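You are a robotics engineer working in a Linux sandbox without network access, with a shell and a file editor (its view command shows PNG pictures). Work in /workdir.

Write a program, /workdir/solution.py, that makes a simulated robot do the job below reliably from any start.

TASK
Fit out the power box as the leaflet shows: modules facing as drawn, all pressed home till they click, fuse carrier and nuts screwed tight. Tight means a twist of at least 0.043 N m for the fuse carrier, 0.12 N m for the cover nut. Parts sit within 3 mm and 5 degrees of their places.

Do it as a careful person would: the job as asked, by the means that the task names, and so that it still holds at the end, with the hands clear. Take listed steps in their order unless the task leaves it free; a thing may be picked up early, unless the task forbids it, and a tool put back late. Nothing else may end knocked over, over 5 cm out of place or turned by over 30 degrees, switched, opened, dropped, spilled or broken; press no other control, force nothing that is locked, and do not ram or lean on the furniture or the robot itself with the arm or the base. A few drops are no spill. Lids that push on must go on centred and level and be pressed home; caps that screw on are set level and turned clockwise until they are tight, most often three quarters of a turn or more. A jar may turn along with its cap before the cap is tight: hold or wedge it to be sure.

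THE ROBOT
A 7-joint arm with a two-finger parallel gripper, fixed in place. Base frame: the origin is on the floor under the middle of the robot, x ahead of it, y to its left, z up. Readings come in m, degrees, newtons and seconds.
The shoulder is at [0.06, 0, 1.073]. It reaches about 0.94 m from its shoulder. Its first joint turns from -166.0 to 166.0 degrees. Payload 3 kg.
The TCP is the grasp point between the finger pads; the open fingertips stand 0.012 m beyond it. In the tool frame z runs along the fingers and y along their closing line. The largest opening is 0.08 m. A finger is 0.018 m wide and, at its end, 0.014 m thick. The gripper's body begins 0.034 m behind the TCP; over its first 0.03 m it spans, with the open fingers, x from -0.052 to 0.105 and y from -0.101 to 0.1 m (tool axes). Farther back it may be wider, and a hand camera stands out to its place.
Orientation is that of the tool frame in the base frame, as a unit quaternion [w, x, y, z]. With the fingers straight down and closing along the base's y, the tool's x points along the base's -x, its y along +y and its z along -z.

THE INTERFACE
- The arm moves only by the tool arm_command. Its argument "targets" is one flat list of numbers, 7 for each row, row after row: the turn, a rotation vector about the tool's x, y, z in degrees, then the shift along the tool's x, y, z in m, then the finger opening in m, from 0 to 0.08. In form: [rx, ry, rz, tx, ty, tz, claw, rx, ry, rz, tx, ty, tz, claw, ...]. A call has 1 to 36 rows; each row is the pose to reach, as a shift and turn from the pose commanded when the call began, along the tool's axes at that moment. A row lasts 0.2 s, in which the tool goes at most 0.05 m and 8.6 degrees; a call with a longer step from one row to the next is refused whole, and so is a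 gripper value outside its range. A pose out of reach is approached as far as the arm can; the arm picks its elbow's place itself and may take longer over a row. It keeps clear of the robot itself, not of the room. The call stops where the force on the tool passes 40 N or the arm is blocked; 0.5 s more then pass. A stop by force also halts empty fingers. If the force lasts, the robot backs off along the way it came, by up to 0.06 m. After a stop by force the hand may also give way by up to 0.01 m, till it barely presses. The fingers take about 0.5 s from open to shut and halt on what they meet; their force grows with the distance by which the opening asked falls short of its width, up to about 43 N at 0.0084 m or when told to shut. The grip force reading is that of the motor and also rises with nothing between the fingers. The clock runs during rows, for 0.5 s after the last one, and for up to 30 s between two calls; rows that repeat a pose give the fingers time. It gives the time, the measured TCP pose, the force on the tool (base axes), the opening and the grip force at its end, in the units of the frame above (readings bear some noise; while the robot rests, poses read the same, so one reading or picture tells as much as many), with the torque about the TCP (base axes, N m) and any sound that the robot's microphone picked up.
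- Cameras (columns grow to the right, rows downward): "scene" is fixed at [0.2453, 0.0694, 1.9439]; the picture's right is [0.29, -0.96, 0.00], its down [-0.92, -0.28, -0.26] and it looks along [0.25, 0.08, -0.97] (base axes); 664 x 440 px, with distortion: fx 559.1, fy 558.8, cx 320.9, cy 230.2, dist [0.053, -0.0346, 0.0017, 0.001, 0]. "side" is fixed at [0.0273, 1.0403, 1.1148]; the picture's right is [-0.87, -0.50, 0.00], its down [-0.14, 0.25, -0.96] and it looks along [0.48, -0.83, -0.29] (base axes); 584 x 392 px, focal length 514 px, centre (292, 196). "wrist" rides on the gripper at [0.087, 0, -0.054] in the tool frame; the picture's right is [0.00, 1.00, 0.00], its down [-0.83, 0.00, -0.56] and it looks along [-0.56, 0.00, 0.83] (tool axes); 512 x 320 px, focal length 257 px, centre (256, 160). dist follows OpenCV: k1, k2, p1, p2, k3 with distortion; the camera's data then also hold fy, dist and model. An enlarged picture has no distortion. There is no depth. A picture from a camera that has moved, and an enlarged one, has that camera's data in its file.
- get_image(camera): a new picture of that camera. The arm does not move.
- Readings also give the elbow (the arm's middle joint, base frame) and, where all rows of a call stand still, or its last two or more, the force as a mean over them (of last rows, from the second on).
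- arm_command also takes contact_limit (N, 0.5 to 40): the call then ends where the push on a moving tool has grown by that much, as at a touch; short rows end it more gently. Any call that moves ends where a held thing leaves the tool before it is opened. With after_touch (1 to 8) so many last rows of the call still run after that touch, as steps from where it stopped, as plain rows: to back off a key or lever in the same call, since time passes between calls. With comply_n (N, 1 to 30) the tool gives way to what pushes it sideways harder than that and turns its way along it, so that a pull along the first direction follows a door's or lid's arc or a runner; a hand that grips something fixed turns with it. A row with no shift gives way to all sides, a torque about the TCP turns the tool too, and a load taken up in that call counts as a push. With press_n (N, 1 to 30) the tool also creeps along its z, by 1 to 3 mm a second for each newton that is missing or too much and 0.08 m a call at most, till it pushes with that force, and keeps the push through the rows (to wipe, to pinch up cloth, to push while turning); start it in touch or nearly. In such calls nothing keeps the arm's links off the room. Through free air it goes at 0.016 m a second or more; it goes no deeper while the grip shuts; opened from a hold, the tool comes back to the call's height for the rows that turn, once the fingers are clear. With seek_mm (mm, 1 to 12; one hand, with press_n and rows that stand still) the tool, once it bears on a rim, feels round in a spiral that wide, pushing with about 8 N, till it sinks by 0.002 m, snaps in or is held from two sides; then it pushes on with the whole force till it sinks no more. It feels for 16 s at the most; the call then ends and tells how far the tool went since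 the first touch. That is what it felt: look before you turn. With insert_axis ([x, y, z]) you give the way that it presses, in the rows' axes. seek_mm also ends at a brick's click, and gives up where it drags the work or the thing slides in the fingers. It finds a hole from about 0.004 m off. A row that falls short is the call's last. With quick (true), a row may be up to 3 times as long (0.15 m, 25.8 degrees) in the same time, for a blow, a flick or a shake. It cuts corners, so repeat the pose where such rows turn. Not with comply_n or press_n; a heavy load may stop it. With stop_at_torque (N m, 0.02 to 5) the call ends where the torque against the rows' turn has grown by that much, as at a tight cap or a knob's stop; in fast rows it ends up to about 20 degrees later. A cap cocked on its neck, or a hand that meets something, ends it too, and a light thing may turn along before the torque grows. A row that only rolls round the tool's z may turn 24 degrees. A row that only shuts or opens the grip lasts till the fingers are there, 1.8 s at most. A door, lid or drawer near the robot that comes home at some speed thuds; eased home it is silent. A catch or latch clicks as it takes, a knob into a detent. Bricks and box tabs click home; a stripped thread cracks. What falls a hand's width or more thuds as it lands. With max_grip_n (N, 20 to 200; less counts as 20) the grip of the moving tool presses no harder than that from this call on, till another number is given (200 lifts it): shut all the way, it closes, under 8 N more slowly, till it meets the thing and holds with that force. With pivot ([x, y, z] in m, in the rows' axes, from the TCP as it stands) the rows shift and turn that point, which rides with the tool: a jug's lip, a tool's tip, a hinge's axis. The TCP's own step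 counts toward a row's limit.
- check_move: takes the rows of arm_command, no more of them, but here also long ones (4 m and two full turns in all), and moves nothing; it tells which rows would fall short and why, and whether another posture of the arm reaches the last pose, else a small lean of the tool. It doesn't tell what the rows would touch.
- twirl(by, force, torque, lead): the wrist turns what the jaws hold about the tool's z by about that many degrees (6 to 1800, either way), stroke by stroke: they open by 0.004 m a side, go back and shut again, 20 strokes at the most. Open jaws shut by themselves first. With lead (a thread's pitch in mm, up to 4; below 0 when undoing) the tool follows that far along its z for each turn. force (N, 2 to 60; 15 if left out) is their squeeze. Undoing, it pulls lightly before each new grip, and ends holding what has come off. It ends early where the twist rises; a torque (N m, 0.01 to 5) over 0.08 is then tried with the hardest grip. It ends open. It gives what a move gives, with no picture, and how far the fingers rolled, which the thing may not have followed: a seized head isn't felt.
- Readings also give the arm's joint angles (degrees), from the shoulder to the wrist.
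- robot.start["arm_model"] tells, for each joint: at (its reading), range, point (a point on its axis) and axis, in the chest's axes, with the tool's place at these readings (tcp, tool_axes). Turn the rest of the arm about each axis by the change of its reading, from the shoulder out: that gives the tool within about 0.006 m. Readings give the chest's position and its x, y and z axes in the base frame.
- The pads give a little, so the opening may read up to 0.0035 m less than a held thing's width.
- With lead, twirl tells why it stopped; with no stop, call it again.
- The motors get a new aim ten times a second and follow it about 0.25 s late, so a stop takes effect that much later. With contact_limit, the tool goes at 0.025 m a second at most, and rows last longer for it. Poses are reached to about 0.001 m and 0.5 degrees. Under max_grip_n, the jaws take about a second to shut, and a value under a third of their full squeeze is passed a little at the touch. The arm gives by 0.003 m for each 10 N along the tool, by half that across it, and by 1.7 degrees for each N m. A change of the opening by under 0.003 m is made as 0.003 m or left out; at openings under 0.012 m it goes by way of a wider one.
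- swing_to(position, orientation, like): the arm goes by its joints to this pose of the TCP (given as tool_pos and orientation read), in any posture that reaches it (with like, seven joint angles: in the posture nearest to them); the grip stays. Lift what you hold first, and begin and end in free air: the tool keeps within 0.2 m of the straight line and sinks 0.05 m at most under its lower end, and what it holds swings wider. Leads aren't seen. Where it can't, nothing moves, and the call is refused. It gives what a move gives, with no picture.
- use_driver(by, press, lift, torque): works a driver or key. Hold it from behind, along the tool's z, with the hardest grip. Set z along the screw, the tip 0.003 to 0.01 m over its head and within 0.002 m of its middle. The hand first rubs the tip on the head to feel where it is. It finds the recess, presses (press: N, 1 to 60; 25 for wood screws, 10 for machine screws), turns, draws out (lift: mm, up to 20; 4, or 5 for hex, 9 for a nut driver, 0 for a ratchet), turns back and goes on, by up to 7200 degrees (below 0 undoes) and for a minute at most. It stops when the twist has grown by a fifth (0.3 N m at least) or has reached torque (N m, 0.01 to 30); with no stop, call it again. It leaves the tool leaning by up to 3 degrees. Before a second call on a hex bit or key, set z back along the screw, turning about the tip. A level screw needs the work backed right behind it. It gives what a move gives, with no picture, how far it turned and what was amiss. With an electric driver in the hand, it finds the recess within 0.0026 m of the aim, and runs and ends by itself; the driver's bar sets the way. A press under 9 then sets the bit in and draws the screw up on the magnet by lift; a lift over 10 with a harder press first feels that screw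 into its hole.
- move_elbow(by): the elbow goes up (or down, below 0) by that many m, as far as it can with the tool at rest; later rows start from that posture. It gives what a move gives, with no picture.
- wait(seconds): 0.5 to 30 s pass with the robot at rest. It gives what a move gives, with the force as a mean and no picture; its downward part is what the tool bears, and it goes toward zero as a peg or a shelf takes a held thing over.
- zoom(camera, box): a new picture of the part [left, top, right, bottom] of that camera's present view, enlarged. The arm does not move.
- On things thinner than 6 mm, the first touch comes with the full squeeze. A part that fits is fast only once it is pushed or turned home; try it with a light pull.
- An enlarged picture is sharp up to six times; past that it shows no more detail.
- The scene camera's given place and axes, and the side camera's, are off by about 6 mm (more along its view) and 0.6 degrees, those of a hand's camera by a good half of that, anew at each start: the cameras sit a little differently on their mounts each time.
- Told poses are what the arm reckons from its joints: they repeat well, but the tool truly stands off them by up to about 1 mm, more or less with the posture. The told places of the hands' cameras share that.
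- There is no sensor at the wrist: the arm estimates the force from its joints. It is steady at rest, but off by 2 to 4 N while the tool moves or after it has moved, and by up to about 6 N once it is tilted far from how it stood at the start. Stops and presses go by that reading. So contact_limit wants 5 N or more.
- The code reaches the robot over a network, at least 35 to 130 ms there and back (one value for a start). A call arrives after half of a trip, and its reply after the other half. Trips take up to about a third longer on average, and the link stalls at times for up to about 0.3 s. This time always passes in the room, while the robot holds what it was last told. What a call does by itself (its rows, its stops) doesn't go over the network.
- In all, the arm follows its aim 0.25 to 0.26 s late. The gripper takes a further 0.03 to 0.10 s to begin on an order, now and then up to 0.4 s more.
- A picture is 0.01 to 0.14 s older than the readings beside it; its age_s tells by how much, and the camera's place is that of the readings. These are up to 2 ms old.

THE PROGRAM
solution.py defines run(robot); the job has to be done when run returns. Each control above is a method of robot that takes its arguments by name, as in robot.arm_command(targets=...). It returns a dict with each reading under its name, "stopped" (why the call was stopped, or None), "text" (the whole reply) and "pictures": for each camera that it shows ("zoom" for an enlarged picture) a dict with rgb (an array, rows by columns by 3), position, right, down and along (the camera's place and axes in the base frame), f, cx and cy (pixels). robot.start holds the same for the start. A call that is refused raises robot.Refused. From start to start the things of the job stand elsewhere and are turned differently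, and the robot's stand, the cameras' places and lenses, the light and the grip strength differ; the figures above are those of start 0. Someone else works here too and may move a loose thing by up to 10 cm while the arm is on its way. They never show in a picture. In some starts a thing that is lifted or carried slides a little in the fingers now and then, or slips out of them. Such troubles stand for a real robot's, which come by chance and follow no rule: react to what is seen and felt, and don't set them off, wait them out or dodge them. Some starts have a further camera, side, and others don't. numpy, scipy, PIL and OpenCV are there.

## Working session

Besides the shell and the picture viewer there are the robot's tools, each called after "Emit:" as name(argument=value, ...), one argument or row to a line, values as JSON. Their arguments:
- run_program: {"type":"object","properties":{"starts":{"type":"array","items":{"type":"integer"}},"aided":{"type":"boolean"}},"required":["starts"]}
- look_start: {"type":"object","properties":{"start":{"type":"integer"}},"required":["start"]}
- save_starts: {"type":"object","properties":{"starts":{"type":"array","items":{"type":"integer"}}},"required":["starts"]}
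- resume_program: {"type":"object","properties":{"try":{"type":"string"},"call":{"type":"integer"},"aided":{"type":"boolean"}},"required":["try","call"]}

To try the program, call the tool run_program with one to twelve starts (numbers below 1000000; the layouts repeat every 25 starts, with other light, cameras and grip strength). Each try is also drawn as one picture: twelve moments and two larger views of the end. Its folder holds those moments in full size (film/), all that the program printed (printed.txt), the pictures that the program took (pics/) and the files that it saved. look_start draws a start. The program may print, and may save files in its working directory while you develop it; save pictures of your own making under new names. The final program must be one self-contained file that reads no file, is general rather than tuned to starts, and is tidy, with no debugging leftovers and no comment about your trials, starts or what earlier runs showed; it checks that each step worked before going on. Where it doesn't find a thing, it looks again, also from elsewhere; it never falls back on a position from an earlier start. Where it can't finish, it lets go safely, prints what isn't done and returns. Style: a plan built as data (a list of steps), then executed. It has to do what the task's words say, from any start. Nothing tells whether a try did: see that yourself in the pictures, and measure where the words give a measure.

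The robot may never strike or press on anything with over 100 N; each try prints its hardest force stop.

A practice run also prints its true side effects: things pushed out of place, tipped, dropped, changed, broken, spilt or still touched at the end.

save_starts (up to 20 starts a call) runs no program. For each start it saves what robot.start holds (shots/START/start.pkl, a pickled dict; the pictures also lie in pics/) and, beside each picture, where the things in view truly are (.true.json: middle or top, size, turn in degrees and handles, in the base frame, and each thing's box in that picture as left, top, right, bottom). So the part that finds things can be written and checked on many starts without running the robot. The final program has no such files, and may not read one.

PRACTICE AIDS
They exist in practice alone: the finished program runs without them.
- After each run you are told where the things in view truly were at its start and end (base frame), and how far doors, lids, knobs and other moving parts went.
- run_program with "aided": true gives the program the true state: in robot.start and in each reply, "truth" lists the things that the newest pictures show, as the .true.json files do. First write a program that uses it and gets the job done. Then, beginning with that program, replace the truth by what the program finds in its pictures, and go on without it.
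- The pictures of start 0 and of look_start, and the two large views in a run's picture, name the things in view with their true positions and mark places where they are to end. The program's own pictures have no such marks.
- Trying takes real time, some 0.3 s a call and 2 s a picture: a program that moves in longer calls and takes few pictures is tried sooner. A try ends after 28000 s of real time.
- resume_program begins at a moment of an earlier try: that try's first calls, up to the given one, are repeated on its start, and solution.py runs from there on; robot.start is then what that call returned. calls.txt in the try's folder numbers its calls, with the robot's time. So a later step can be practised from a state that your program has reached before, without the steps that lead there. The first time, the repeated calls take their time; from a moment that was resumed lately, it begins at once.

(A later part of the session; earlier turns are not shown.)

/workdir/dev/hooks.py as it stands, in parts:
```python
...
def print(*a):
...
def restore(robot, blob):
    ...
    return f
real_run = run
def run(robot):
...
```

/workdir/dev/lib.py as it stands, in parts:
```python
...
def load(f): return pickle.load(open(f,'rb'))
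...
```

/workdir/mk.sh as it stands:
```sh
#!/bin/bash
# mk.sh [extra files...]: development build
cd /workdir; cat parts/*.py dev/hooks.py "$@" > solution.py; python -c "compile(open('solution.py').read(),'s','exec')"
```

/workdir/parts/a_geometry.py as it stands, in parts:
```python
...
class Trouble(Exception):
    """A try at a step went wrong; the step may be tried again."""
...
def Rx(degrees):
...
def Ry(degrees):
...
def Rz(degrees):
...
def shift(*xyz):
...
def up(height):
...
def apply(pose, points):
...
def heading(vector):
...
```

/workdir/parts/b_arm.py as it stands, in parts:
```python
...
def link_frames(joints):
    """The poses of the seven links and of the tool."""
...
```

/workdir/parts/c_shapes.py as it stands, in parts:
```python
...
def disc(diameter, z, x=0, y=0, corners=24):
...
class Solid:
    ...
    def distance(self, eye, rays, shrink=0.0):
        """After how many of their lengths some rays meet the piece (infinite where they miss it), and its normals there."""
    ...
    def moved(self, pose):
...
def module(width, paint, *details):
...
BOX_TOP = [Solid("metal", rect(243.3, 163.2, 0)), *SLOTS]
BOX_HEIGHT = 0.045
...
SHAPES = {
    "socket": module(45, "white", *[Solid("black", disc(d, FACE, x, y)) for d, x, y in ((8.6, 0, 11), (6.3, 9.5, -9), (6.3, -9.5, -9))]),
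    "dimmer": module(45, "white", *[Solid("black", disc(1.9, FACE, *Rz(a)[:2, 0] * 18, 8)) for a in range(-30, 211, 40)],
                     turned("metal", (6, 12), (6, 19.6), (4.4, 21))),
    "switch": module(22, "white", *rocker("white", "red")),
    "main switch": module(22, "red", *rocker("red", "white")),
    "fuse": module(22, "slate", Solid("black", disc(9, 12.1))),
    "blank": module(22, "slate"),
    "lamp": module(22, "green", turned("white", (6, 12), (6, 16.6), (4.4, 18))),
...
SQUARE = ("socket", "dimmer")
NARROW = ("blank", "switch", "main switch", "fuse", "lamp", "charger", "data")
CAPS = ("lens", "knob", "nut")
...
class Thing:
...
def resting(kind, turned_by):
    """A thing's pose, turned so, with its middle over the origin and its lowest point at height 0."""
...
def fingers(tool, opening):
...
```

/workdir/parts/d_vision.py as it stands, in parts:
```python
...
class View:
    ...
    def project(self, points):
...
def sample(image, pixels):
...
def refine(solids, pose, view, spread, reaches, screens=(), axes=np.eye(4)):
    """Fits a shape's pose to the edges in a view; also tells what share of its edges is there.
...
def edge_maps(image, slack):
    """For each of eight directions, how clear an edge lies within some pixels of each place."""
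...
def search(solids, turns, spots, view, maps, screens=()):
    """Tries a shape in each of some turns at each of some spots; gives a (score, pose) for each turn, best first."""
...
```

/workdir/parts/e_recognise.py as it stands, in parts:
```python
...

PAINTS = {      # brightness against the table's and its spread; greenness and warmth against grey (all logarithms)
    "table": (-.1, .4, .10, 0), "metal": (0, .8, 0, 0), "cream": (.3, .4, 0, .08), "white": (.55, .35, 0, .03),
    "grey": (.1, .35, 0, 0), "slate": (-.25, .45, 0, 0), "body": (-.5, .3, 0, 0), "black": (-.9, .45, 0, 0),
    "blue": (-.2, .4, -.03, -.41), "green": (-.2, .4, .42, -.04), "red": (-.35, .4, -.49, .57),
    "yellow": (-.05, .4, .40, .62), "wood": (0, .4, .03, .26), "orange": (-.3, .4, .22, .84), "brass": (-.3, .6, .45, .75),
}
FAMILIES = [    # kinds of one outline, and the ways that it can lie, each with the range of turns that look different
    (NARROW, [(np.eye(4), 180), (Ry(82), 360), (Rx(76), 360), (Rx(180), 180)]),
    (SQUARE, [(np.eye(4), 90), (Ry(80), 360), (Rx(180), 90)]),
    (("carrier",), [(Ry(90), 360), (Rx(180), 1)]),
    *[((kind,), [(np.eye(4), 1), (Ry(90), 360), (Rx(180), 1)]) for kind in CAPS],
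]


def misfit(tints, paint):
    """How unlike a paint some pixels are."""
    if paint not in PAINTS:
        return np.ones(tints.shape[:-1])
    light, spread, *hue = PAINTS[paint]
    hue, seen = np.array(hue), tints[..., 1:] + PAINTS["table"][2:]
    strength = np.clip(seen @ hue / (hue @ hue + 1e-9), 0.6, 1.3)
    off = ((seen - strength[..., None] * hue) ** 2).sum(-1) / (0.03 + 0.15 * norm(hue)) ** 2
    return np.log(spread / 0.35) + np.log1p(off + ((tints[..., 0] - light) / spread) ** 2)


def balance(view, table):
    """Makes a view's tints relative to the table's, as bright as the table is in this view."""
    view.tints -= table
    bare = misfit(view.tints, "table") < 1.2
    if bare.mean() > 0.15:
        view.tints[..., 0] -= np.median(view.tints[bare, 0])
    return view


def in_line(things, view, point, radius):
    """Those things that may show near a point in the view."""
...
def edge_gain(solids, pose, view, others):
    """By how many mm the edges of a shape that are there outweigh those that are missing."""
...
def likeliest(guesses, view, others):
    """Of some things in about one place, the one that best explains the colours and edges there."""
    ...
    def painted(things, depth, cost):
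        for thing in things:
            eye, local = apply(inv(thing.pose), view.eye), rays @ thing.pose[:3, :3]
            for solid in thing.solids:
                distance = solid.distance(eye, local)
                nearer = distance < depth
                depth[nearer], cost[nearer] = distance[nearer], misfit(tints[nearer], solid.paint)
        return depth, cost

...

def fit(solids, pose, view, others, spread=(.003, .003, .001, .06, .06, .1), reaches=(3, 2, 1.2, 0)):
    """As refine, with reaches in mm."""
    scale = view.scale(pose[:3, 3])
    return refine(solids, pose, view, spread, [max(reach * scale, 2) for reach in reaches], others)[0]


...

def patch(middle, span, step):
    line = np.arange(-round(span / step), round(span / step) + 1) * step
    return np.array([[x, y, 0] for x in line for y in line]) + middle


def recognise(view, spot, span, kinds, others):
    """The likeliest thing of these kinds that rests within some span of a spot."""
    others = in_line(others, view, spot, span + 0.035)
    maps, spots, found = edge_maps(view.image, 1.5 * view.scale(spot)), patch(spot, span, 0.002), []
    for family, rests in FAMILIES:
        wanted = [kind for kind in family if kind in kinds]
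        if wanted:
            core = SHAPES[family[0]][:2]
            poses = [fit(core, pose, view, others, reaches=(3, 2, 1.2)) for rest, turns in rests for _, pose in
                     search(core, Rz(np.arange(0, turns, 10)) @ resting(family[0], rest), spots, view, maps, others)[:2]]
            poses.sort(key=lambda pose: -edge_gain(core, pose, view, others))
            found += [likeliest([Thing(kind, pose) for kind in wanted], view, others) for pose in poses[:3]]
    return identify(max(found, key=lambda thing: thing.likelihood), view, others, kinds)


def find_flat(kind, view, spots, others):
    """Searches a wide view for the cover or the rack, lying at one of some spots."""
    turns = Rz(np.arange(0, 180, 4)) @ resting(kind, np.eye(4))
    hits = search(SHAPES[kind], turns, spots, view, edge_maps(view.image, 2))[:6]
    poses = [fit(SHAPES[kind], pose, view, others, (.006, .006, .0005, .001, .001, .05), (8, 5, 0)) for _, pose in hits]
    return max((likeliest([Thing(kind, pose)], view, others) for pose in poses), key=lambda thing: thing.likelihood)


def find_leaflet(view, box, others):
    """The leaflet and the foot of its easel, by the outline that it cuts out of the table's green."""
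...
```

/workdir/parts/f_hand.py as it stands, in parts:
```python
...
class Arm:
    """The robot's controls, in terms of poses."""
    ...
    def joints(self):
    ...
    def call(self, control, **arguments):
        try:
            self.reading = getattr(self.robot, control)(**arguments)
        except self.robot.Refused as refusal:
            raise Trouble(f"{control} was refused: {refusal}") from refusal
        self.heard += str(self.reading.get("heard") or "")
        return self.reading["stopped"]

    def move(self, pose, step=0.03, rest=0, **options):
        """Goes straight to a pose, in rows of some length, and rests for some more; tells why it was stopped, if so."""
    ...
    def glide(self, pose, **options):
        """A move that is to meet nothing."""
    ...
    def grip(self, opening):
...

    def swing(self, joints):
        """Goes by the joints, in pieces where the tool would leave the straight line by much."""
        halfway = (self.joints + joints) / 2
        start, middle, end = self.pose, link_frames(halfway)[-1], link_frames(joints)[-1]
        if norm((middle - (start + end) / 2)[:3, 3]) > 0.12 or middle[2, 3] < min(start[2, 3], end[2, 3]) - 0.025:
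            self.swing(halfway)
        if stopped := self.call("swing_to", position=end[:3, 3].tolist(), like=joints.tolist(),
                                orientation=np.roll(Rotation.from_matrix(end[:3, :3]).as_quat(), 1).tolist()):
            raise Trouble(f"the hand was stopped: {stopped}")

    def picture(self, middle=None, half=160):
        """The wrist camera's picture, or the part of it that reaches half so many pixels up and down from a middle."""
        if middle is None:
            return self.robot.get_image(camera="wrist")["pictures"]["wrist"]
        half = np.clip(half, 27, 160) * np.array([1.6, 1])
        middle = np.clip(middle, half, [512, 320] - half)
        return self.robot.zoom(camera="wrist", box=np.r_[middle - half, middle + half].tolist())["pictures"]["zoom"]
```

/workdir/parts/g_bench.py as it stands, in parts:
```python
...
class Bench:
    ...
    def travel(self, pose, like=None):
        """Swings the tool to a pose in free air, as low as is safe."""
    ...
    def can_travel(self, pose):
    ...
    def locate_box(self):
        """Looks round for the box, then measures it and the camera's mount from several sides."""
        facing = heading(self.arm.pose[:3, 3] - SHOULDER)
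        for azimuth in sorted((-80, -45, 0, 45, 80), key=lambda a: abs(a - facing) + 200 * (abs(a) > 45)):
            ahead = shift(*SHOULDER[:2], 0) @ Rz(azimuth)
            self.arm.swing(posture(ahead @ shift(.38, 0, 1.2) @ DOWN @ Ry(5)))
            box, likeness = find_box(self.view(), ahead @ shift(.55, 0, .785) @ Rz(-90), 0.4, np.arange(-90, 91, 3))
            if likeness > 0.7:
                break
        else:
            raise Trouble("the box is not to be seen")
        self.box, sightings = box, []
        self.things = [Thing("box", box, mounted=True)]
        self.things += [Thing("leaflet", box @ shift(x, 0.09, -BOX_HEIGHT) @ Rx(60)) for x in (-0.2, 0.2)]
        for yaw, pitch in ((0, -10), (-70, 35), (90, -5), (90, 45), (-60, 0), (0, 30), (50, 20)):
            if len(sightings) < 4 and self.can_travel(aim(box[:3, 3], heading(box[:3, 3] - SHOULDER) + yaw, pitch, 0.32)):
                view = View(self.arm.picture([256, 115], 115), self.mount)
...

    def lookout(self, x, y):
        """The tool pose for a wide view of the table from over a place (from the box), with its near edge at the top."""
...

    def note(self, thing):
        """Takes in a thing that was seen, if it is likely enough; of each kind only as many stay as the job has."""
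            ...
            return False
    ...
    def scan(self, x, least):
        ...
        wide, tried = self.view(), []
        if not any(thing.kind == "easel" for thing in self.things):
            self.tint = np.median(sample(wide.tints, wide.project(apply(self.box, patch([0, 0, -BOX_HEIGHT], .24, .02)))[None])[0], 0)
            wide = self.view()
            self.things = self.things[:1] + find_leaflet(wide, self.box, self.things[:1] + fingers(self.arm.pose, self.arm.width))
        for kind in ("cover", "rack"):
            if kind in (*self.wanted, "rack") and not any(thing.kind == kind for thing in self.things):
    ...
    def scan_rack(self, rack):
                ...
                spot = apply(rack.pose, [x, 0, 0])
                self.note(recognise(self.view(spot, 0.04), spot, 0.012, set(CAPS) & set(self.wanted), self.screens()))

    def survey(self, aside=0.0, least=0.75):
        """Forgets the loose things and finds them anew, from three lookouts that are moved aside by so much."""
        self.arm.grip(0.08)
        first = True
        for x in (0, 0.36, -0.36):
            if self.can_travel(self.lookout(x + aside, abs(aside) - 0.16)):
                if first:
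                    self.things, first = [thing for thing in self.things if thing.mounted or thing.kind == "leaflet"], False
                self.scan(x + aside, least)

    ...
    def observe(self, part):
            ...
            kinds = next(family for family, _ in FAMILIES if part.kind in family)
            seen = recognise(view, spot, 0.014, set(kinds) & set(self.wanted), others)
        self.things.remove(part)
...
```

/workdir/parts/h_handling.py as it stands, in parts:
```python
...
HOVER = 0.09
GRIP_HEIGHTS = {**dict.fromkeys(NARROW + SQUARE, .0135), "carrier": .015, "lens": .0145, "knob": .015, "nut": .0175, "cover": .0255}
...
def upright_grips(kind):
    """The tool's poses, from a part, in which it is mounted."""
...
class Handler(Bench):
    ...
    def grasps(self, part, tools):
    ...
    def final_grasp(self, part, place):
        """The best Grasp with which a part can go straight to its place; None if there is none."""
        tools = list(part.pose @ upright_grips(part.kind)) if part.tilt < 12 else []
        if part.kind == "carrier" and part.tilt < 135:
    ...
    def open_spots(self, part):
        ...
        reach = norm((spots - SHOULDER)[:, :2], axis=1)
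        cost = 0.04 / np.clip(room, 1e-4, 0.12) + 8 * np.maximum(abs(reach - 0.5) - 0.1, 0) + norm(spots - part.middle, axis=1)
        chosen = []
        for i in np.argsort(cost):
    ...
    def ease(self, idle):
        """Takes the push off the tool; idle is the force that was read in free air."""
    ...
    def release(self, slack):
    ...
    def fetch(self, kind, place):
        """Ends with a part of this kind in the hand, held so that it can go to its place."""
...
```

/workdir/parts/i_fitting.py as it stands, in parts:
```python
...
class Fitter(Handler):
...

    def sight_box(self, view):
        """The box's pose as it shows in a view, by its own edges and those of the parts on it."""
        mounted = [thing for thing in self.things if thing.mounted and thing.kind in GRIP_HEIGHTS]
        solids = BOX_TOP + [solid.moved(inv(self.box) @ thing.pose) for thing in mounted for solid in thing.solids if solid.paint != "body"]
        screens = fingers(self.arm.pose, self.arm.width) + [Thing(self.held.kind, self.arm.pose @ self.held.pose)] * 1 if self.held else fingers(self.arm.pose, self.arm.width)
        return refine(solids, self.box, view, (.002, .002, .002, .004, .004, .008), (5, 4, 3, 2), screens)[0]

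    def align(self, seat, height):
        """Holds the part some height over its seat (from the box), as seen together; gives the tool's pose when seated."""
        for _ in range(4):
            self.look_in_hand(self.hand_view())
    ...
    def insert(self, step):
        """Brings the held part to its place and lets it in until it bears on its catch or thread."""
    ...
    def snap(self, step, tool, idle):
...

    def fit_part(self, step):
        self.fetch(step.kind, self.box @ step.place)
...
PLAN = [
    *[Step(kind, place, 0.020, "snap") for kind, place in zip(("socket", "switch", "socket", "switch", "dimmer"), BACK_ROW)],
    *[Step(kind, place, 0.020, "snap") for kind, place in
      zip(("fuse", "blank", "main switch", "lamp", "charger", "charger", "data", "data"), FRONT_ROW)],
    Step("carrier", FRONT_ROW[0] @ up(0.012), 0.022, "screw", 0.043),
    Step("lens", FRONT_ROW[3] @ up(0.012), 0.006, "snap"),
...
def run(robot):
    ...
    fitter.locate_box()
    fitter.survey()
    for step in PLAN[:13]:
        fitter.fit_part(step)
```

```bash
cd /workdir && python - <<'E'
def sub(f,*pairs):
    s=open(f).read()
    for a,b in zip(pairs[::2],pairs[1::2]):
        assert a in s,(f,a)
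        s=s.replace(a,b)
    open(f,'w').write(s)
open('dev/ed.py','w').write('''def sub(f,*pairs):
    f='/workdir/'+(f if '/' in f else 'parts/'+[x for x in __import__('os').listdir('/workdir/parts') if x.startswith(f)][0])
    s=open(f).read()
    for a,b in zip(pairs[::2],pairs[1::2]):
        assert a in s,(f,a)
        s=s.replace(a,b)
    open(f,'w').write(s)
def between(f,a,b,new):
    f='/workdir/'+(f if '/' in f else 'parts/'+[x for x in __import__('os').listdir('/workdir/parts') if x.startswith(f)][0])
    s=open(f).read(); i=s.index(a); j=s.index(b,i+1) if b else len(s)
    open(f,'w').write(s[:i]+new+s[j:])
''')
exec(open('dev/ed.py').read())
sub('c','module(22, "slate", Solid','module(22, "gloss", Solid','module(22, "slate")','module(22, "grey")')
between('e','PAINTS =','def balance','''PAINTS = {      # brightness against the table's and its spread; greenness and warmth against grey (all logarithms)
    "table": (-.1, .4, .10, 0), "metal": (0, .8, 0, 0), "cream": (.3, .35, 0, .08), "white": (.42, .3, 0, .03),
    "grey": (.05, .3, 0, 0), "gloss": (-.5, .4, 0, 0), "body": (-.52, .3, -.01, 0), "black": (-.85, .45, 0, 0),
    "blue": (-.25, .35, -.03, -.41), "green": (-.25, .35, .44, -.05), "red": (-.35, .35, -.45, .55),
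    "yellow": (-.05, .35, .45, .68), "wood": (0, .4, .03, .26), "orange": (-.3, .4, .22, .84), "brass": (-.2, .6, .45, .75),
}
FAMILIES = [    # kinds of one outline, and the ways that it can lie, each with the range of turns that look different
    (NARROW, [(np.eye(4), 180), (Ry(81), 360), (Rx(76), 360), (Rx(180), 180)]),
    (SQUARE, [(np.eye(4), 90), (Ry(81), 360), (Rx(180), 90)]),
    (("carrier",), [(Ry(90), 360), (Rx(180), 1)]),
    *[((kind,), [(np.eye(4), 1), (Ry(90), 360), (Rx(180), 1)]) for kind in CAPS],
]
LEVEL, LEANING = (.003, .003, .001, .01, .01, .1), (.003, .003, .002, .12, .12, .1)      # spreads of a resting thing's pose


def misfit(tints, paint, upward=1.0):
    """How unlike a paint some pixels are; the less a face is turned upward, the darker and greener it shows."""
    if paint not in PAINTS:
        return np.ones(tints.shape[:-1])
    (light, spread, *hue), shade = PAINTS[paint], np.clip(1 - upward, 0, 1)
    hue, seen = np.array(hue), tints[..., 1:] + PAINTS["table"][2:] - np.multiply.outer(shade ** 2, [0.06, -0.02])
    strength = np.clip(seen @ hue / (hue @ hue + 1e-9), 0.6, 1.3)
    off = ((seen - strength[..., None] * hue) ** 2).sum(-1) / (0.03 + 0.15 * norm(hue)) ** 2
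    return np.log(spread / 0.35) + np.log1p(off + ((tints[..., 0] - light + 0.55 * shade) / spread) ** 2)


''')
sub('e','''                distance = solid.distance(eye, local)
                nearer = distance < depth
                depth[nearer], cost[nearer] = distance[nearer], misfit(tints[nearer], solid.paint)
''','''                distance, normals = solid.distance(eye, local)
                i = distance < depth
                depth[i], cost[i] = distance[i], misfit(tints[i], solid.paint, normals[i] @ thing.pose[2, :3])
''')
between('e','def fit(','def patch','''def fit(solids, pose, view, others, spread=LEVEL, reaches=(3, 2, 1.2, 0)):
    """As refine, with reaches in mm."""
    scale = view.scale(pose[:3, 3])
    return refine(solids, pose, view, spread, [max(reach * scale, 2) for reach in reaches], others)[0]


def has_hole(thing, view):
    """Whether the middle of a module's face is darker than the rest of it."""
    middle, around = (sample(view.tints, view.project(apply(thing.pose, disc(d, 12) / 1000))[None])[0, :, 0] for d in (4, 15))
    return np.median(middle) < np.median(around) - 0.12


def identify(thing, view, others, kinds):
    """A thing with its kind and facing chosen among those that have its outline, and fitted with all its details."""
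    family, facings = (NARROW, (0, 180)) if thing.kind in NARROW else (SQUARE, (0, 90, 180, 270)) if thing.kind in SQUARE else ((), (0,))
    alike = sorted({thing.kind, *[kind for kind in family if kind in kinds]})
    thing = likeliest([Thing(kind, thing.pose @ Rz(facing)) for kind in alike for facing in facings], view, others)
    thing = likeliest([thing, Thing(thing.kind, fit(thing.solids, thing.pose, view, others, reaches=(2, 1.2, 0)))], view, others)
    if thing.kind in ("fuse", "blank") and thing.tilt < 20:
        thing.kind = "fuse" if has_hole(thing, view) else "blank"
    return thing


''')
between('e','def recognise','def find_flat','''def recognise(view, spot, span, kinds, others, rests_tried=None):
    """The likeliest thing of these kinds that rests within some span of a spot."""
    others = in_line(others, view, spot, span + 0.035)
    maps, spots, found = edge_maps(view.image, 1.5 * view.scale(spot)), patch(spot, span, 0.002), []
    for family, rests in FAMILIES:
        wanted, core = [kind for kind in family if kind in kinds], SHAPES[family[0]][:2]
        if not wanted:
            continue
        poses = [fit(core, pose, view, others) for rest, turns in rests[:rests_tried] for _, pose in
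                 search(core, Rz(np.arange(0, turns, 10)) @ resting(family[0], rest), spots, view, maps, others)[:2]]
        for pose in sorted(poses, key=lambda pose: -edge_gain(core, pose, view, others))[:3]:
            leaning = fit(core, pose, view, others, LEANING)
            if edge_gain(core, leaning, view, others) > edge_gain(core, pose, view, others) + 20:
                pose = leaning
            found.append(likeliest([Thing(kind, pose) for kind in wanted], view, others))
    return identify(max(found, key=lambda thing: thing.likelihood), view, others, kinds)


''')
sub('g','''        if not any(thing.kind == "easel" for thing in self.things):
            self.tint = np.median(sample(wide.tints, wide.project(apply(self.box, patch([0, 0, -BOX_HEIGHT], .24, .02)))[None])[0], 0)
            wide = self.view()
            self.things = self.things[:1] + find_leaflet(wide, self.box, self.things[:1] + fingers(self.arm.pose, self.arm.width))
''','',
'''    def note(self, thing):''','''    def locate_leaflet(self):
        """Also takes the table's colour, by which all other colours are judged."""
        self.travel(self.lookout(0, -0.16))
        view = self.view()
        self.tint += np.median(sample(view.tints, view.project(apply(self.box, patch([0, 0, -BOX_HEIGHT], .24, .02)))[None])[0], 0)
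        self.things[1:] = find_leaflet(self.view(), self.box, self.things[:1] + fingers(self.arm.pose, self.arm.width))

    def note(self, thing):''',
'self.things += [Thing("leaflet", box @ shift(x, 0.09, -BOX_HEIGHT) @ Rx(60)) for x in (-0.2, 0.2)]','self.things += [Thing("leaflet", box @ shift(x, 0.09, -BOX_HEIGHT) @ Rx(60)) for x in (-0.2, 0.2)]     # where it could be',
'''        first = True
        for x in (0, 0.36, -0.36):
            if self.can_travel(self.lookout(x + aside, abs(aside) - 0.16)):
                if first:
                    self.things, first = [thing for thing in self.things if thing.mounted or thing.kind == "leaflet"], False
                self.scan''','''        known = [thing for thing in self.things if not thing.mounted]
        for x in (0.36, 0, -0.36):
            if self.can_travel(self.lookout(x + aside, abs(aside) - 0.16)):
                self.things = [thing for thing in self.things if thing not in known]
                self.scan''',
'0.012, set(CAPS) & set(self.wanted), self.screens()))','0.012, set(CAPS) & set(self.wanted), self.screens(), 1))',
'''            seen = recognise(view, spot, 0.014, set(kinds) & set(self.wanted), others)''','''            on_rack = part.kind in CAPS and part.tilt < 10 and spot[2] > self.table + 0.02
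            seen = recognise(view, spot, 0.014, set(kinds) & set(self.wanted), others, 1 if on_rack else None)''')
sub('h','tools = list(part.pose @ upright_grips(part.kind)) if part.tilt < 12 else []','tools = shift(part.pose[:3, 3]) @ Rz(heading(part.pose[:, 0])) @ upright_grips(part.kind) if part.tilt < 12 else []')
between('i','    def sight_box','    def align','''    def sight_box(self, view):
        """The box's pose as it shows in a view, by its own edges and those of the parts on it."""
        mounted = [thing for thing in self.things if thing.mounted and thing.kind in GRIP_HEIGHTS]
        solids = BOX_TOP + [solid.moved(inv(self.box) @ thing.pose) for thing in mounted for solid in thing.solids if solid.paint != "body"]
        screens = fingers(self.arm.pose, self.arm.width)
        if self.held:
            screens.append(Thing(self.held.kind, self.arm.pose @ self.held.pose))
        return refine(solids, self.box, view, (.002, .002, .002, .004, .004, .008), (5, 4, 3, 2), screens)[0]

''')
between('i','    def fit_part','PLAN =','''    def regrip(self, kind, pose):
        """Lets go of the part where it is and takes it again from straight above."""
        part = Thing(kind, self.arm.pose @ self.held.pose)
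        self.release(0.008)
        self.arm.glide(up(HOVER) @ self.arm.pose, step=0.02)
        grasp = self.grasps(part, up(part.pose[2, 3] - pose[2, 3]) @ pose @ upright_grips(kind))[0]
        self.things.append(part)
        self.travel(up(HOVER) @ grasp.tool, grasp.above)
        self.things.remove(part)
        self.view(part.middle, 0.04)
        self.arm.opening = grasp.opening
        self.arm.glide(up(0.02) @ grasp.tool)
        self.hand_look()
        self.arm.move(grasp.tool, step=0.002, contact_limit=8)
        self.arm.grip(0)
        self.hand_look()

    def hand_look(self):
        self.arm.picture([256, 225], 95)

    def screw(self, step, tool, idle):
        self.arm.move(self.arm.pose, rest=4, press_n=5)
        print("  pressed", "%.1f" % ((self.arm.pose - tool)[2, 3] * 1000), self.arm.force - idle, self.arm.heard)
        for _ in range(3):
            self.arm.call("twirl", by=720, force=25, torque=step.torque * 1.3, lead=2)
            print("  twirled", "%.1f" % ((self.arm.pose - tool)[2, 3] * 1000), self.arm.force - idle, self.arm.reading)
            self.hand_look()

    def fit_part(self, step):
        self.fetch(step.kind, self.box @ step.place)
        self.arm.heard = ""
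        tool, idle, pose = self.insert(step)
        if step.kind == "carrier":
            self.ease(idle)
            self.regrip(step.kind, pose)
            tool, idle = self.arm.pose, self.arm.force
        if step.finish == "snap":
            self.snap(step, tool, idle)
        if step.finish == "screw":
            self.screw(step, tool, idle)
        self.ease(idle)
        self.release(0.008)
        self.things.append(Thing(step.kind, pose, mounted=True))
        self.wanted.remove(step.kind)
        self.arm.glide(up(HOVER) @ tool, step=0.02)
        self.view(pose[:3, 3], 0.04)


''')
sub('i','''    fitter.survey()
    for step in PLAN[:13]:''','''    fitter.locate_leaflet()
    fitter.survey()
    for step in PLAN:''')
sub('dev/hooks.py','real_run = run','''_hh = has_hole
def has_hole(thing, view):
    m, a = (sample(view.tints, view.project(apply(thing.pose, disc(d, 12) / 1000))[None])[0, :, 0] for d in (4, 15))
    print('    hole contrast %.2f' % (np.median(m) - np.median(a))); return _hh(thing, view)
real_run = run''')
E
./mk.sh
```

```text
(no output)
```

Emit:
run_program(
  starts=[22,1],
)

```text
start 22: the program ran to its end; ended at 111 s after 66 calls; force stops 0; side effects: pb switch3 is still touched; picture: runs/014_start22/film.png
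truly, at the start (base frame, m): cover plate middle [0.09, -0.69, 0.753], turned 64.0 degrees; socket module middle [0.599, -0.085, 0.756], turned -60.0 degrees; switch module middle [0.659, -0.023, 0.75], turned -173.0 degrees; socket module middle [0.471, -0.259, 0.756], turned -175.0 degrees; switch module middle [0.389, -0.073, 0.75], turned 4.0 degrees; dimmer module middle [0.668, -0.213, 0.76], turned -91.0 degrees; fuse module middle [0.368, -0.196, 0.751], turned -52.0 degrees; blank module middle [0.157, -0.291, 0.75], turned -179.0 degrees; main switch module middle [0.614, 0.025, 0.75], turned -63.0 degrees; lamp module middle [0.2, -0.178, 0.751], turned -151.0 degrees; charger module middle [0.511, -0.011, 0.75], turned -27.0 degrees; charger module middle [0.445, 0.03, 0.75], turned 74.0 degrees; data module middle [0.546, -0.204, 0.75], turned 14.0 degrees; data module middle [0.526, -0.317, 0.75], turned 179.0 degrees; dimmer knob middle [0.017, -0.438, 0.776], turned 125.0 degrees; lamp lens middle [-0.02, -0.464, 0.774], turned 125.0 degrees
truly, at the end (base frame, m): cover plate middle [0.09, -0.69, 0.753], turned 64.0 degrees; socket module middle [0.599, -0.085, 0.756], turned -60.0 degrees; switch module middle [0.659, -0.023, 0.75], turned -173.0 degrees; socket module middle [0.39, -0.363, 0.781], turned -135.0 degrees; switch module middle [0.389, -0.074, 0.84], turned 4.0 degrees; dimmer module middle [0.668, -0.213, 0.76], turned -91.0 degrees; fuse module middle [0.368, -0.196, 0.751], turned -52.0 degrees; blank module middle [0.157, -0.291, 0.75], turned -179.0 degrees; main switch module middle [0.614, 0.025, 0.75], turned -63.0 degrees; lamp module middle [0.2, -0.178, 0.751], turned -151.0 degrees; charger module middle [0.511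, -0.011, 0.75], turned -27.0 degrees; charger module middle [0.445, 0.03, 0.75], turned 74.0 degrees; data module middle [0.546, -0.204, 0.75], turned 14.0 degrees; data module middle [0.526, -0.317, 0.75], turned 179.0 degrees; dimmer knob middle [0.017, -0.438, 0.776], turned 125.0 degrees; lamp lens middle [-0.02, -0.464, 0.774], turned 125.0 degrees
CRASH ^^^^^^^^^^^^^^^^^^^^^^^^^^^^^^^^^^^^^^^^^^^^^
  File "solution.py", line 1288, in new
    r = old(self, *a, **k)
  File "solution.py", line 702, in call
    raise Trouble(f"{control} was refused: {refusal}") from refusal
<run_path>.Trouble: swing_to was refused: it found no way there; nothing moved

start 1: the program ran to its end; ended at 639 s after 418 calls; force stops 0; side effects: pb charger9 is still touched; picture: runs/014_start1/film.png
truly, at the start (base frame, m): cover plate middle [0.13, -0.588, 0.753], turned -137.0 degrees; socket module middle [0.273, -0.208, 0.756], turned 96.0 degrees; switch module middle [0.478, -0.262, 0.75], turned -127.0 degrees; socket module middle [0.639, -0.176, 0.756], turned -61.0 degrees; switch module middle [0.415, -0.054, 0.75], turned -171.0 degrees; dimmer module middle [0.783, -0.262, 0.76], turned 115.0 degrees; fuse module middle [0.313, -0.128, 0.751], turned -160.0 degrees; blank module middle [0.587, -0.244, 0.75], turned 40.0 degrees; main switch module middle [0.588, -0.354, 0.75], turned -166.0 degrees; lamp module middle [0.517, -0.026, 0.751], turned -147.0 degrees; charger module middle [0.446, 0.027, 0.75], turned -152.0 degrees; charger module middle [0.701, -0.101, 0.75], turned -63.0 degrees; data module middle [0.722, 0.013, 0.75], turned 162.0 degrees; data module middle [0.554, -0.171, 0.75], turned -38.0 degrees; dimmer knob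 middle [0.042, -0.364, 0.776], turned 151.0 degrees; lamp lens middle [0.02, -0.404, 0.774], turned 151.0 degrees
truly, at the end (base frame, m): cover plate middle [0.13, -0.588, 0.753], turned -137.0 degrees; socket module middle [0.425, -0.327, 0.781], turned -135.0 degrees; switch module middle [0.352, -0.401, 0.783], turned -135.0 degrees; socket module middle [0.376, -0.376, 0.781], turned -135.0 degrees; switch module middle [0.401, -0.352, 0.783], turned -135.0 degrees; dimmer module middle [0.327, -0.425, 0.786], turned -135.0 degrees; fuse module middle [0.378, -0.264, 0.781], turned 45.0 degrees; blank module middle [0.362, -0.281, 0.781], turned 45.0 degrees; main switch module middle [0.346, -0.297, 0.783], turned -135.0 degrees; lamp module middle [0.33, -0.313, 0.784], turned 45.0 degrees; charger module middle [0.446, 0.027, 0.84], turned -153.0 degrees; charger module middle [0.701, -0.101, 0.75], turned -63.0 degrees; data module middle [0.722, 0.013, 0.75], turned 162.0 degrees; data module middle [0.554, -0.171, 0.75], turned -38.0 degrees; dimmer knob middle [0.042, -0.364, 0.776], turned 151.0 degrees; lamp lens middle [0.02, -0.404, 0.774], turned 151.0 degrees
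CRASH ^^^^^^^^^^^^^^^^^^^^^^^^^^^^^^^^^^^^^^^^^^^^^
  File "solution.py", line 1288, in new
    r = old(self, *a, **k)
  File "solution.py", line 702, in call
    raise Trouble(f"{control} was refused: {refusal}") from refusal
<run_path>.Trouble: swing_to was refused: it found no way there; nothing moved
```

```bash
cd /workdir && tail -32 runs/014_start22/log.txt | grep '^\[' | cut -c1-190; grep -n 'STEP\|touch\|press\|more\|hole\|picked\|set down\|REJ\|SURVEY' runs/014_start1/log.txt | cut -c1-130 | head -120
```

```text
[65 111s] END real 155
10:[23 20s]    saw socket 345 [332.1, 321.1, -24.0, 94.7, -0.0, 87.6] REJECTED
11:[24 20s]    saw dimmer 315 [326.6, 273.1, -24.0, -71.4, 81.1, 29.3] REJECTED
22:[37 37s]    saw switch 1068 [-370.1, 234.5, -24.4, 69.3, 0.0, 0.1] REJECTED
25:[41 65s] SURVEY () missing []
26:[41 65s] STEP 0 socket real 103
28:[47 81s]   picked socket width 44.1 of 45.0 pitch 15 cost 1.3
30:[53 92s]   set down [-500.0, -175.0, -25.0, -31.1, 0.1, -0.1] pitch 15
33:[60 101s]   picked socket width 44.1 of 45.0 pitch -0 cost 0.2
41:[72 114s]   touch at 1.5 [-0.1  0.8  1.8]
42:[73 116s]   press 15 1.3 [-3.9  4.2 16.1] 
43:[74 118s]   press 22 1.3 [-5.4  5.6 20.9] 
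45:[75 120s]   press 30 0.1 [-7.3  7.4 27.7] snap
46:[80 125s] STEP 1 switch real 181
48:[86 135s]   picked switch width 34.9 of 37.5 pitch -0 cost 0.8
50:[92 144s]   set down [-501.9, -173.8, -34.1, -30.3, -80.9, -0.9] pitch -1
53:[99 156s]   picked switch width 44.9 of 45.0 pitch -25 cost 0.6
55:[106 169s]   set down [-500.0, -175.0, -25.0, -121.2, -0.1, -0.1] pitch 57
58:[113 179s]   picked switch width 43.9 of 45.0 pitch -0 cost 0.2
64:[122 191s]   touch at 11.2 [ 0.8 -0.7 -3.2]
65:[123 193s]   press 15 5.3 [-2.4  3.1 14.4] 
67:[124 195s]   press 22 -0.4 [-2.1  3.6 14.1] snap
68:[129 200s] STEP 2 socket real 281
70:[135 214s]   picked socket width 44.1 of 45.0 pitch -0 cost 0.4
74:[141 222s]   touch at 1.3 [ 0.2 -0.1 -0.8]
75:[142 224s]   press 15 1.1 [-2.   3.3 13.3] 
76:[143 226s]   press 22 1.1 [-4.3  5.7 18.7] 
78:[144 228s]   press 30 -0.0 [-6.4  8.5 29.2] snap
79:[149 233s] STEP 3 switch real 322
81:[155 244s]   picked switch width 44.9 of 46.3 pitch 25 cost 1.3
83:[161 254s]   set down [-502.2, -175.0, -34.1, -0.4, -80.9, -0.5] pitch 24
86:[169 269s]   picked switch width 44.9 of 45.0 pitch -25 cost 0.8
88:[176 282s]   set down [-500.0, -175.0, -25.0, -121.2, -0.1, -0.1] pitch 56
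91:[183 293s]   picked switch width 43.9 of 45.0 pitch -0 cost 0.2
101:[199 309s]   touch at 14.6 [1.8 1.1 1.3]
102:[200 311s]   press 15 5.5 [ 1.7  6.3 12.4] 
104:[201 313s]   press 22 0.3 [-0.1  8.2 20.3] snap
105:[207 319s] STEP 4 dimmer real 434
107:[215 332s]   picked dimmer width 44.1 of 45.0 pitch -0 cost 0.2
113:[226 347s]   touch at 1.2 [-0.3  0.2  0.7]
114:[227 349s]   press 15 1.1 [-1.2  2.3 14. ] 
115:[228 351s]   press 22 1.0 [-3.3  6.6 21.9] 
117:[229 353s]   press 30 -0.1 [-4.   9.3 29.7] snap
118:[234 358s] STEP 5 fuse real 487
120:[240 371s]   picked fuse width 31.9 of 32.9 pitch 25 cost 0.8
122:[246 379s]   set down [-503.9, -174.9, -34.1, -0.6, -80.9, -0.5] pitch 24
125:[254 395s]   picked fuse width 44.1 of 45.0 pitch -35 cost 1.7
127:[261 408s]   set down [-475.0, -100.0, -25.0, 51.0, 0.1, 0.1] pitch 52
128:[262 408s]     hole contrast -1.94
130:[264 411s]     hole contrast -1.67
132:[268 419s]   picked fuse width 43.9 of 45.0 pitch -0 cost 0.3
138:[277 429s]   touch at 1.4 [0.9 0.4 1.5]
139:[278 431s]   press 15 1.2 [ 0.   2.7 15.2] 
141:[279 433s]   press 22 -0.0 [-1.3  4.3 22.1] snap
142:[285 439s] STEP 6 blank real 609
144:[291 450s]   picked blank width 44.9 of 45.0 pitch -0 cost 0.9
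146:[297 458s]   set down [-497.8, -146.7, -34.1, 57.1, 81.1, 0.5] pitch 0
149:[304 469s]   picked blank width 44.9 of 45.0 pitch -25 cost 0.5
151:[311 479s]   set down [-450.0, -75.0, -25.0, 47.3, 0.1, 0.1] pitch 47
152:[312 479s]     hole contrast 0.01
154:[314 482s]     hole contrast -0.00
156:[318 490s]   picked blank width 43.9 of 45.0 pitch -0 cost 0.3
164:[330 501s]   touch at 11.5 [ 0.5 -0.2  0.1]
165:[331 503s]   press 15 5.6 [-1.4  3.9 15.8] 
167:[332 505s]   press 22 -0.2 [ 0.2  3.7 16.7] snap
168:[337 510s] STEP 7 main switch real 701
170:[344 523s]   picked main switch width 44.1 of 45.0 pitch 45 cost 0.9
172:[350 534s]   set down [-500.0, -150.0, -25.0, 56.6, 0.1, 0.1] pitch -39
175:[357 544s]   picked main switch width 43.9 of 45.0 pitch -0 cost 0.2
179:[363 551s]   touch at 12.0 [ 2.4  1.  -1. ]
180:[364 553s]   press 15 4.0 [ 1.5  5.  12.2] 
182:[365 555s]   press 22 -0.7 [-0.8  5.6 23.6] snap
183:[370 560s] STEP 8 lamp real 764
186:[378 579s]   picked lamp width 44.9 of 45.0 pitch -25 cost 1.0
188:[384 591s]   set down [-500.0, -175.0, -25.0, 58.8, 0.1, 0.1] pitch 56
191:[391 601s]   picked lamp width 43.9 of 45.0 pitch -0 cost 0.2
199:[403 613s]   touch at 10.5 [ 1.2 -0.5 -3.2]
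200:[404 615s]   press 15 4.4 [-0.3  3.8 12.4] 
202:[405 617s]   press 22 -0.5 [-2.8  7.2 20. ] snap
203:[409 621s] STEP 9 charger real 828
206:[417 638s]   picked charger width 44.9 of 45.0 pitch -25 cost 0.8
```

```bash
cd /workdir && cat > dev/t4.py <<'E'
exec(open('/workdir/dev/lib.py').read())
np.set_printoptions(precision=0)
for f in glob.glob('runs/01[01]_start*/log.pkl'):
    for a,b in load(f).get('refused',[]): print(f,np.array(a),b)
E
python dev/t4.py; python - <<'E'
exec(open('/workdir/dev/ed.py').read())
sub('dev/hooks.py','real_run = run','''_sw = Arm.swing
def _swing(self, joints):
    a, t = self.joints, self.reading['time']
    try: _sw(self, joints)
    except Trouble as e: print('     SWING FAILED', a, joints, e); raise
    if abs(self.joints - joints).max() > 6 or self.reading['time'] - t > 2.5 + abs(a - joints).max() / 35: print('     odd swing', a, joints, self.joints, '%.1f' % (self.reading['time'] - t))
Arm.swing = _swing
real_run = run''')
E
cat > dev/res.py <<'E'
import sys, base64, pickle
run, k = sys.argv[1], int(sys.argv[2]); body = sys.argv[3] if len(sys.argv) > 3 else f'    for step in PLAN[{k}:]: f.fit_part(step)'
raw = open(f'/workdir/runs/{run}/state{k:02d}.pkl', 'rb').read()
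open('/workdir/dev/_resume.py', 'w').write(f'def dev_run(robot):\n    f = restore(robot, {base64.b64encode(raw)!r})\n{body}\n')
print('call', pickle.loads(raw)[3])
E
python dev/res.py 014_start1 9; ./mk.sh dev/_resume.py; sed -n '407,411p' runs/014_start1/calls.txt
```

```text
call 409
407 619.3 s arm_command
408 620.9 s arm_command
409 621.1 s zoom
410 624.5 s swing_to
411 624.6 s zoom
```

Emit:
resume_program(
  try="014_start1",
  call=409,
)

```text
start 1: the program ran to its end; ended at 638 s after 9 calls; force stops 0; side effects: pb charger9 is still touched; picture: runs/015_start1/film.png
truly, at the start (base frame, m): cover plate middle [0.13, -0.588, 0.753], turned -137.0 degrees; socket module middle [0.273, -0.208, 0.756], turned 96.0 degrees; switch module middle [0.478, -0.262, 0.75], turned -127.0 degrees; socket module middle [0.639, -0.176, 0.756], turned -61.0 degrees; switch module middle [0.415, -0.054, 0.75], turned -171.0 degrees; dimmer module middle [0.783, -0.262, 0.76], turned 115.0 degrees; fuse module middle [0.313, -0.128, 0.751], turned -160.0 degrees; blank module middle [0.587, -0.244, 0.75], turned 40.0 degrees; main switch module middle [0.588, -0.354, 0.75], turned -166.0 degrees; lamp module middle [0.517, -0.026, 0.751], turned -147.0 degrees; charger module middle [0.446, 0.027, 0.75], turned -152.0 degrees; charger module middle [0.701, -0.101, 0.75], turned -63.0 degrees; data module middle [0.722, 0.013, 0.75], turned 162.0 degrees; data module middle [0.554, -0.171, 0.75], turned -38.0 degrees; dimmer knob middle [0.042, -0.364, 0.776], turned 151.0 degrees; lamp lens middle [0.02, -0.404, 0.774], turned 151.0 degrees
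truly, at the end (base frame, m): cover plate middle [0.13, -0.588, 0.753], turned -137.0 degrees; socket module middle [0.425, -0.327, 0.781], turned -135.0 degrees; switch module middle [0.352, -0.401, 0.783], turned -135.0 degrees; socket module middle [0.376, -0.376, 0.781], turned -135.0 degrees; switch module middle [0.401, -0.352, 0.783], turned -135.0 degrees; dimmer module middle [0.327, -0.425, 0.786], turned -135.0 degrees; fuse module middle [0.378, -0.264, 0.781], turned 45.0 degrees; blank module middle [0.362, -0.281, 0.781], turned 45.0 degrees; main switch module middle [0.346, -0.297, 0.783], turned -135.0 degrees; lamp module middle [0.33, -0.313, 0.784], turned 45.0 degrees; charger module middle [0.445, 0.027, 0.84], turned -153.0 degrees; charger module middle [0.701, -0.101, 0.75], turned -63.0 degrees; data module middle [0.722, 0.013, 0.75], turned 162.0 degrees; data module middle [0.554, -0.171, 0.75], turned -38.0 degrees; dimmer knob middle [0.042, -0.364, 0.776], turned 151.0 degrees; lamp lens middle [0.02, -0.404, 0.774], turned 151.0 degrees
CRASH ^^^^^^^^^^^^^^^^^^^^^^^^^^^^^^^^^^^^^^^^^^^^^
  File "solution.py", line 1288, in new
    r = old(self, *a, **k)
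  File "solution.py", line 702, in call
    raise Trouble(f"{control} was refused: {refusal}") from refusal
<run_path>.Trouble: swing_to was refused: it found no way there; nothing moved
```

```bash
cd /workdir && grep '^\[' runs/015_start1/log.txt | cut -c1-220; cat > dev/t4.py <<'E'
exec(open('/workdir/dev/lib.py').read())
import re
l=[x for x in open('runs/015_start1/log.txt') if 'FAILED' in x][0]
a,b=[np.array(x.split(),float) for x in re.findall(r'\[([-\d\. ]+)\]',l)[-2:]]
for s in np.linspace(0,1,9):
    q=a+(b-a)*s; F=link_frames(q); print(q.round(),(F[-1][:3,3]*1000).round(),(F[3][:3,3]*1000).round(),(F[5][:3,3]*1000).round())
E
python dev/t4.py
```

```text
[409 621s] STEP 9 charger real 563
[411 624s]    saw charger 3932 [-339.7, -194.7, -34.1, 145.6, 85.0, -17.8] 
[413 630s]    saw charger 6865 [-339.0, -194.2, -33.5, 163.0, 80.9, 0.2] 
[417 638s]   picked charger width 44.9 of 45.0 pitch -25 cost 0.8
[417 638s]      SWING FAILED [ -25.4   13.    32.3  139.7  -18.7   55.  -185.9] [ 24.1  23.2  -4.9 126.3 -34.4  78.7 -22. ] swing_to was refused: it found no way there; nothing moved
[417 638s] Traceback (most recent call last):
[417 638s] END real 581
[ -25.   13.   32.  140.  -19.   55. -186.] [455.  32. 848.] [ 205.  -20. 1365.] [ 459.   44. 1073.]
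[ -19.   14.   28.  138.  -21.   58. -165.] [454.  34. 845.] [ 213.  -13. 1361.] [ 466.   55. 1069.]
[ -13.   16.   23.  136.  -23.   61. -145.] [453.  34. 843.] [ 221.   -4. 1357.] [ 473.   68. 1064.]
[  -7.   17.   18.  135.  -25.   64. -124.] [454.  34. 841.] [ 228.    6. 1353.] [ 479.   81. 1060.]
[  -1.   18.   14.  133.  -27.   67. -104.] [455.  33. 841.] [ 235.   18. 1348.] [ 484.   95. 1055.]
[  6.  19.   9. 131. -29.  70. -83.] [458.  31. 842.] [ 240.   30. 1344.] [ 489.  109. 1051.]
[ 12.  21.   4. 130. -30.  73. -63.] [461.  30. 845.] [ 243.   44. 1340.] [ 493.  124. 1047.]
[ 18.  22.  -0. 128. -32.  76. -42.] [467.  29. 851.] [ 245.   59. 1335.] [ 497.  139. 1044.]
[ 24.  23.  -5. 126. -34.  79. -22.] [473.  28. 859.] [ 245.   75. 1331.] [ 500.  155. 1043.]
```

```bash
cd /workdir && cat > dev/_x.py <<'E'
def dev_run(robot):
    arm=Arm(robot); arm.opening=0
    a=arm.joints; b=np.array([24.1,23.2,-4.9,126.3,-34.4,78.7,-22.])
    def sw(q,like=True):
        T=link_frames(q)[-1]; t=arm.reading['time']
        try:
            arm.call("swing_to", position=T[:3,3].tolist(), orientation=np.roll(Rotation.from_matrix(T[:3,:3]).as_quat(),1).tolist(), **({'like':q.tolist()} if like else {}))
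            print('ok',q,arm.joints,arm.reading['time']-t); return True
        except Trouble as e: print('no',q,e); return False
    for s in (1,.95,.9,.8,.7,.6,.5,.3):
        if sw(a+(b-a)*s): break
    sw(b); sw(a); sw(a+[0,0,0,0,0,0,170]); sw(a); sw(b,False)
E
./mk.sh dev/_x.py
```

```text
(no output)
```

Emit:
resume_program(
  try="014_start1",
  call=417,
)

```text
start 1: the program ran to its end; ended at 658 s after 7 calls; force stops 0; side effects: pb charger9 is still touched; picture: runs/016_start1/film.png
truly, at the start (base frame, m): cover plate middle [0.13, -0.588, 0.753], turned -137.0 degrees; socket module middle [0.273, -0.208, 0.756], turned 96.0 degrees; switch module middle [0.478, -0.262, 0.75], turned -127.0 degrees; socket module middle [0.639, -0.176, 0.756], turned -61.0 degrees; switch module middle [0.415, -0.054, 0.75], turned -171.0 degrees; dimmer module middle [0.783, -0.262, 0.76], turned 115.0 degrees; fuse module middle [0.313, -0.128, 0.751], turned -160.0 degrees; blank module middle [0.587, -0.244, 0.75], turned 40.0 degrees; main switch module middle [0.588, -0.354, 0.75], turned -166.0 degrees; lamp module middle [0.517, -0.026, 0.751], turned -147.0 degrees; charger module middle [0.446, 0.027, 0.75], turned -152.0 degrees; charger module middle [0.701, -0.101, 0.75], turned -63.0 degrees; data module middle [0.722, 0.013, 0.75], turned 162.0 degrees; data module middle [0.554, -0.171, 0.75], turned -38.0 degrees; dimmer knob middle [0.042, -0.364, 0.776], turned 151.0 degrees; lamp lens middle [0.02, -0.404, 0.774], turned 151.0 degrees
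truly, at the end (base frame, m): cover plate middle [0.13, -0.588, 0.753], turned -137.0 degrees; socket module middle [0.425, -0.327, 0.781], turned -135.0 degrees; switch module middle [0.352, -0.401, 0.783], turned -135.0 degrees; socket module middle [0.376, -0.376, 0.781], turned -135.0 degrees; switch module middle [0.401, -0.352, 0.783], turned -135.0 degrees; dimmer module middle [0.327, -0.425, 0.786], turned -135.0 degrees; fuse module middle [0.378, -0.264, 0.781], turned 45.0 degrees; blank module middle [0.362, -0.281, 0.781], turned 45.0 degrees; main switch module middle [0.346, -0.297, 0.783], turned -135.0 degrees; lamp module middle [0.33, -0.313, 0.784], turned 45.0 degrees; charger module middle [0.471, 0.023, 0.846], turned 63.0 degrees; charger module middle [0.701, -0.101, 0.75], turned -63.0 degrees; data module middle [0.722, 0.013, 0.75], turned 162.0 degrees; data module middle [0.554, -0.171, 0.75], turned -38.0 degrees; dimmer knob middle [0.042, -0.364, 0.776], turned 151.0 degrees; lamp lens middle [0.02, -0.404, 0.774], turned 151.0 degrees
```

```bash
cd /workdir && grep '^\[' runs/016_start1/log.txt | cut -c1-220
```

```text
[0 0s] no [ 24.1  23.2  -4.9 126.3 -34.4  78.7 -22. ] swing_to was refused: it found no way there; nothing moved
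[1 0s] ok [ 21.6  22.7  -3.  127.  -33.6  77.5 -30.2] [ 20.3  22.6  -1.6 127.  -34.2  77.7 -30. ] 5.100000000000023
[2 0s] ok [ 24.1  23.2  -4.9 126.3 -34.4  78.7 -22. ] [ 24.2  23.   -5.  126.4 -34.4  78.6 -22.2] 1.0
[2 0s] no [ -25.4   13.1   32.4  139.6  -18.9   55.  -185.7] swing_to was refused: it found no way there; nothing moved
[3 0s] ok [-25.4  13.1  32.4 139.6 -18.9  55.  -15.7] [-23.3  12.9  30.4 139.6 -18.5  54.8 -16.1] 2.2999999999999545
[4 0s] ok [ -25.4   13.1   32.4  139.6  -18.9   55.  -185.7] [ -27.3   13.5   34.3  139.5  -19.8   55.2 -184.7] 4.899999999999977
[5 0s] ok [ 24.1  23.2  -4.9 126.3 -34.4  78.7 -22. ] [ 65.8  32.7 -46.8 128.  -16.3  70.4 -37. ] 5.900000000000091
[5 0s] END real 46
```

```bash
cd /workdir && python - <<'E'
exec(open('/workdir/dev/ed.py').read())
between('f','    def swing','    def picture','''    def swing(self, joints):
        """Goes by the joints, in halves where the tool would leave the straight line by much or the robot asks for it."""
        halfway, turning = (self.joints + joints) / 2, abs(joints - self.joints).max()
        start, middle, end = self.pose, link_frames(halfway)[-1], link_frames(joints)[-1]
        if norm((middle - (start + end) / 2)[:3, 3]) < 0.12 and middle[2, 3] > min(start[2, 3], end[2, 3]) - 0.025 and turning < 150:
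            try:
                stopped = self.call("swing_to", position=end[:3, 3].tolist(), like=joints.tolist(),
                                    orientation=np.roll(Rotation.from_matrix(end[:3, :3]).as_quat(), 1).tolist())
            except self.robot.Refused as refusal:
                if turning < 15:
                    raise Trouble(f"a swing was refused: {refusal}") from refusal
            else:
                if stopped:
                    raise Trouble(f"the hand was stopped: {stopped}")
                return
        self.swing(halfway)
        self.swing(joints)

''')
sub('f','''        try:
            self.reading = getattr(self.robot, control)(**arguments)
        except self.robot.Refused as refusal:
            raise Trouble(f"{control} was refused: {refusal}") from refusal
''','''        self.reading = getattr(self.robot, control)(**arguments)
''')
sub('h','''        cost = 0.04 / np.clip(room, 1e-4, 0.12) + 8 * np.maximum(abs(reach - 0.5) - 0.1, 0) + norm(spots - part.middle, axis=1)
''','''        way = norm(spots - part.middle, axis=1) + norm(spots - self.box[:3, 3], axis=1)
        cost = 0.04 / np.clip(room, 1e-4, 0.09) + 8 * np.maximum(abs(reach - 0.5) - 0.1, 0) + way
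''')
E
./mk.sh dev/_resume.py
```

```text
(no output)
```

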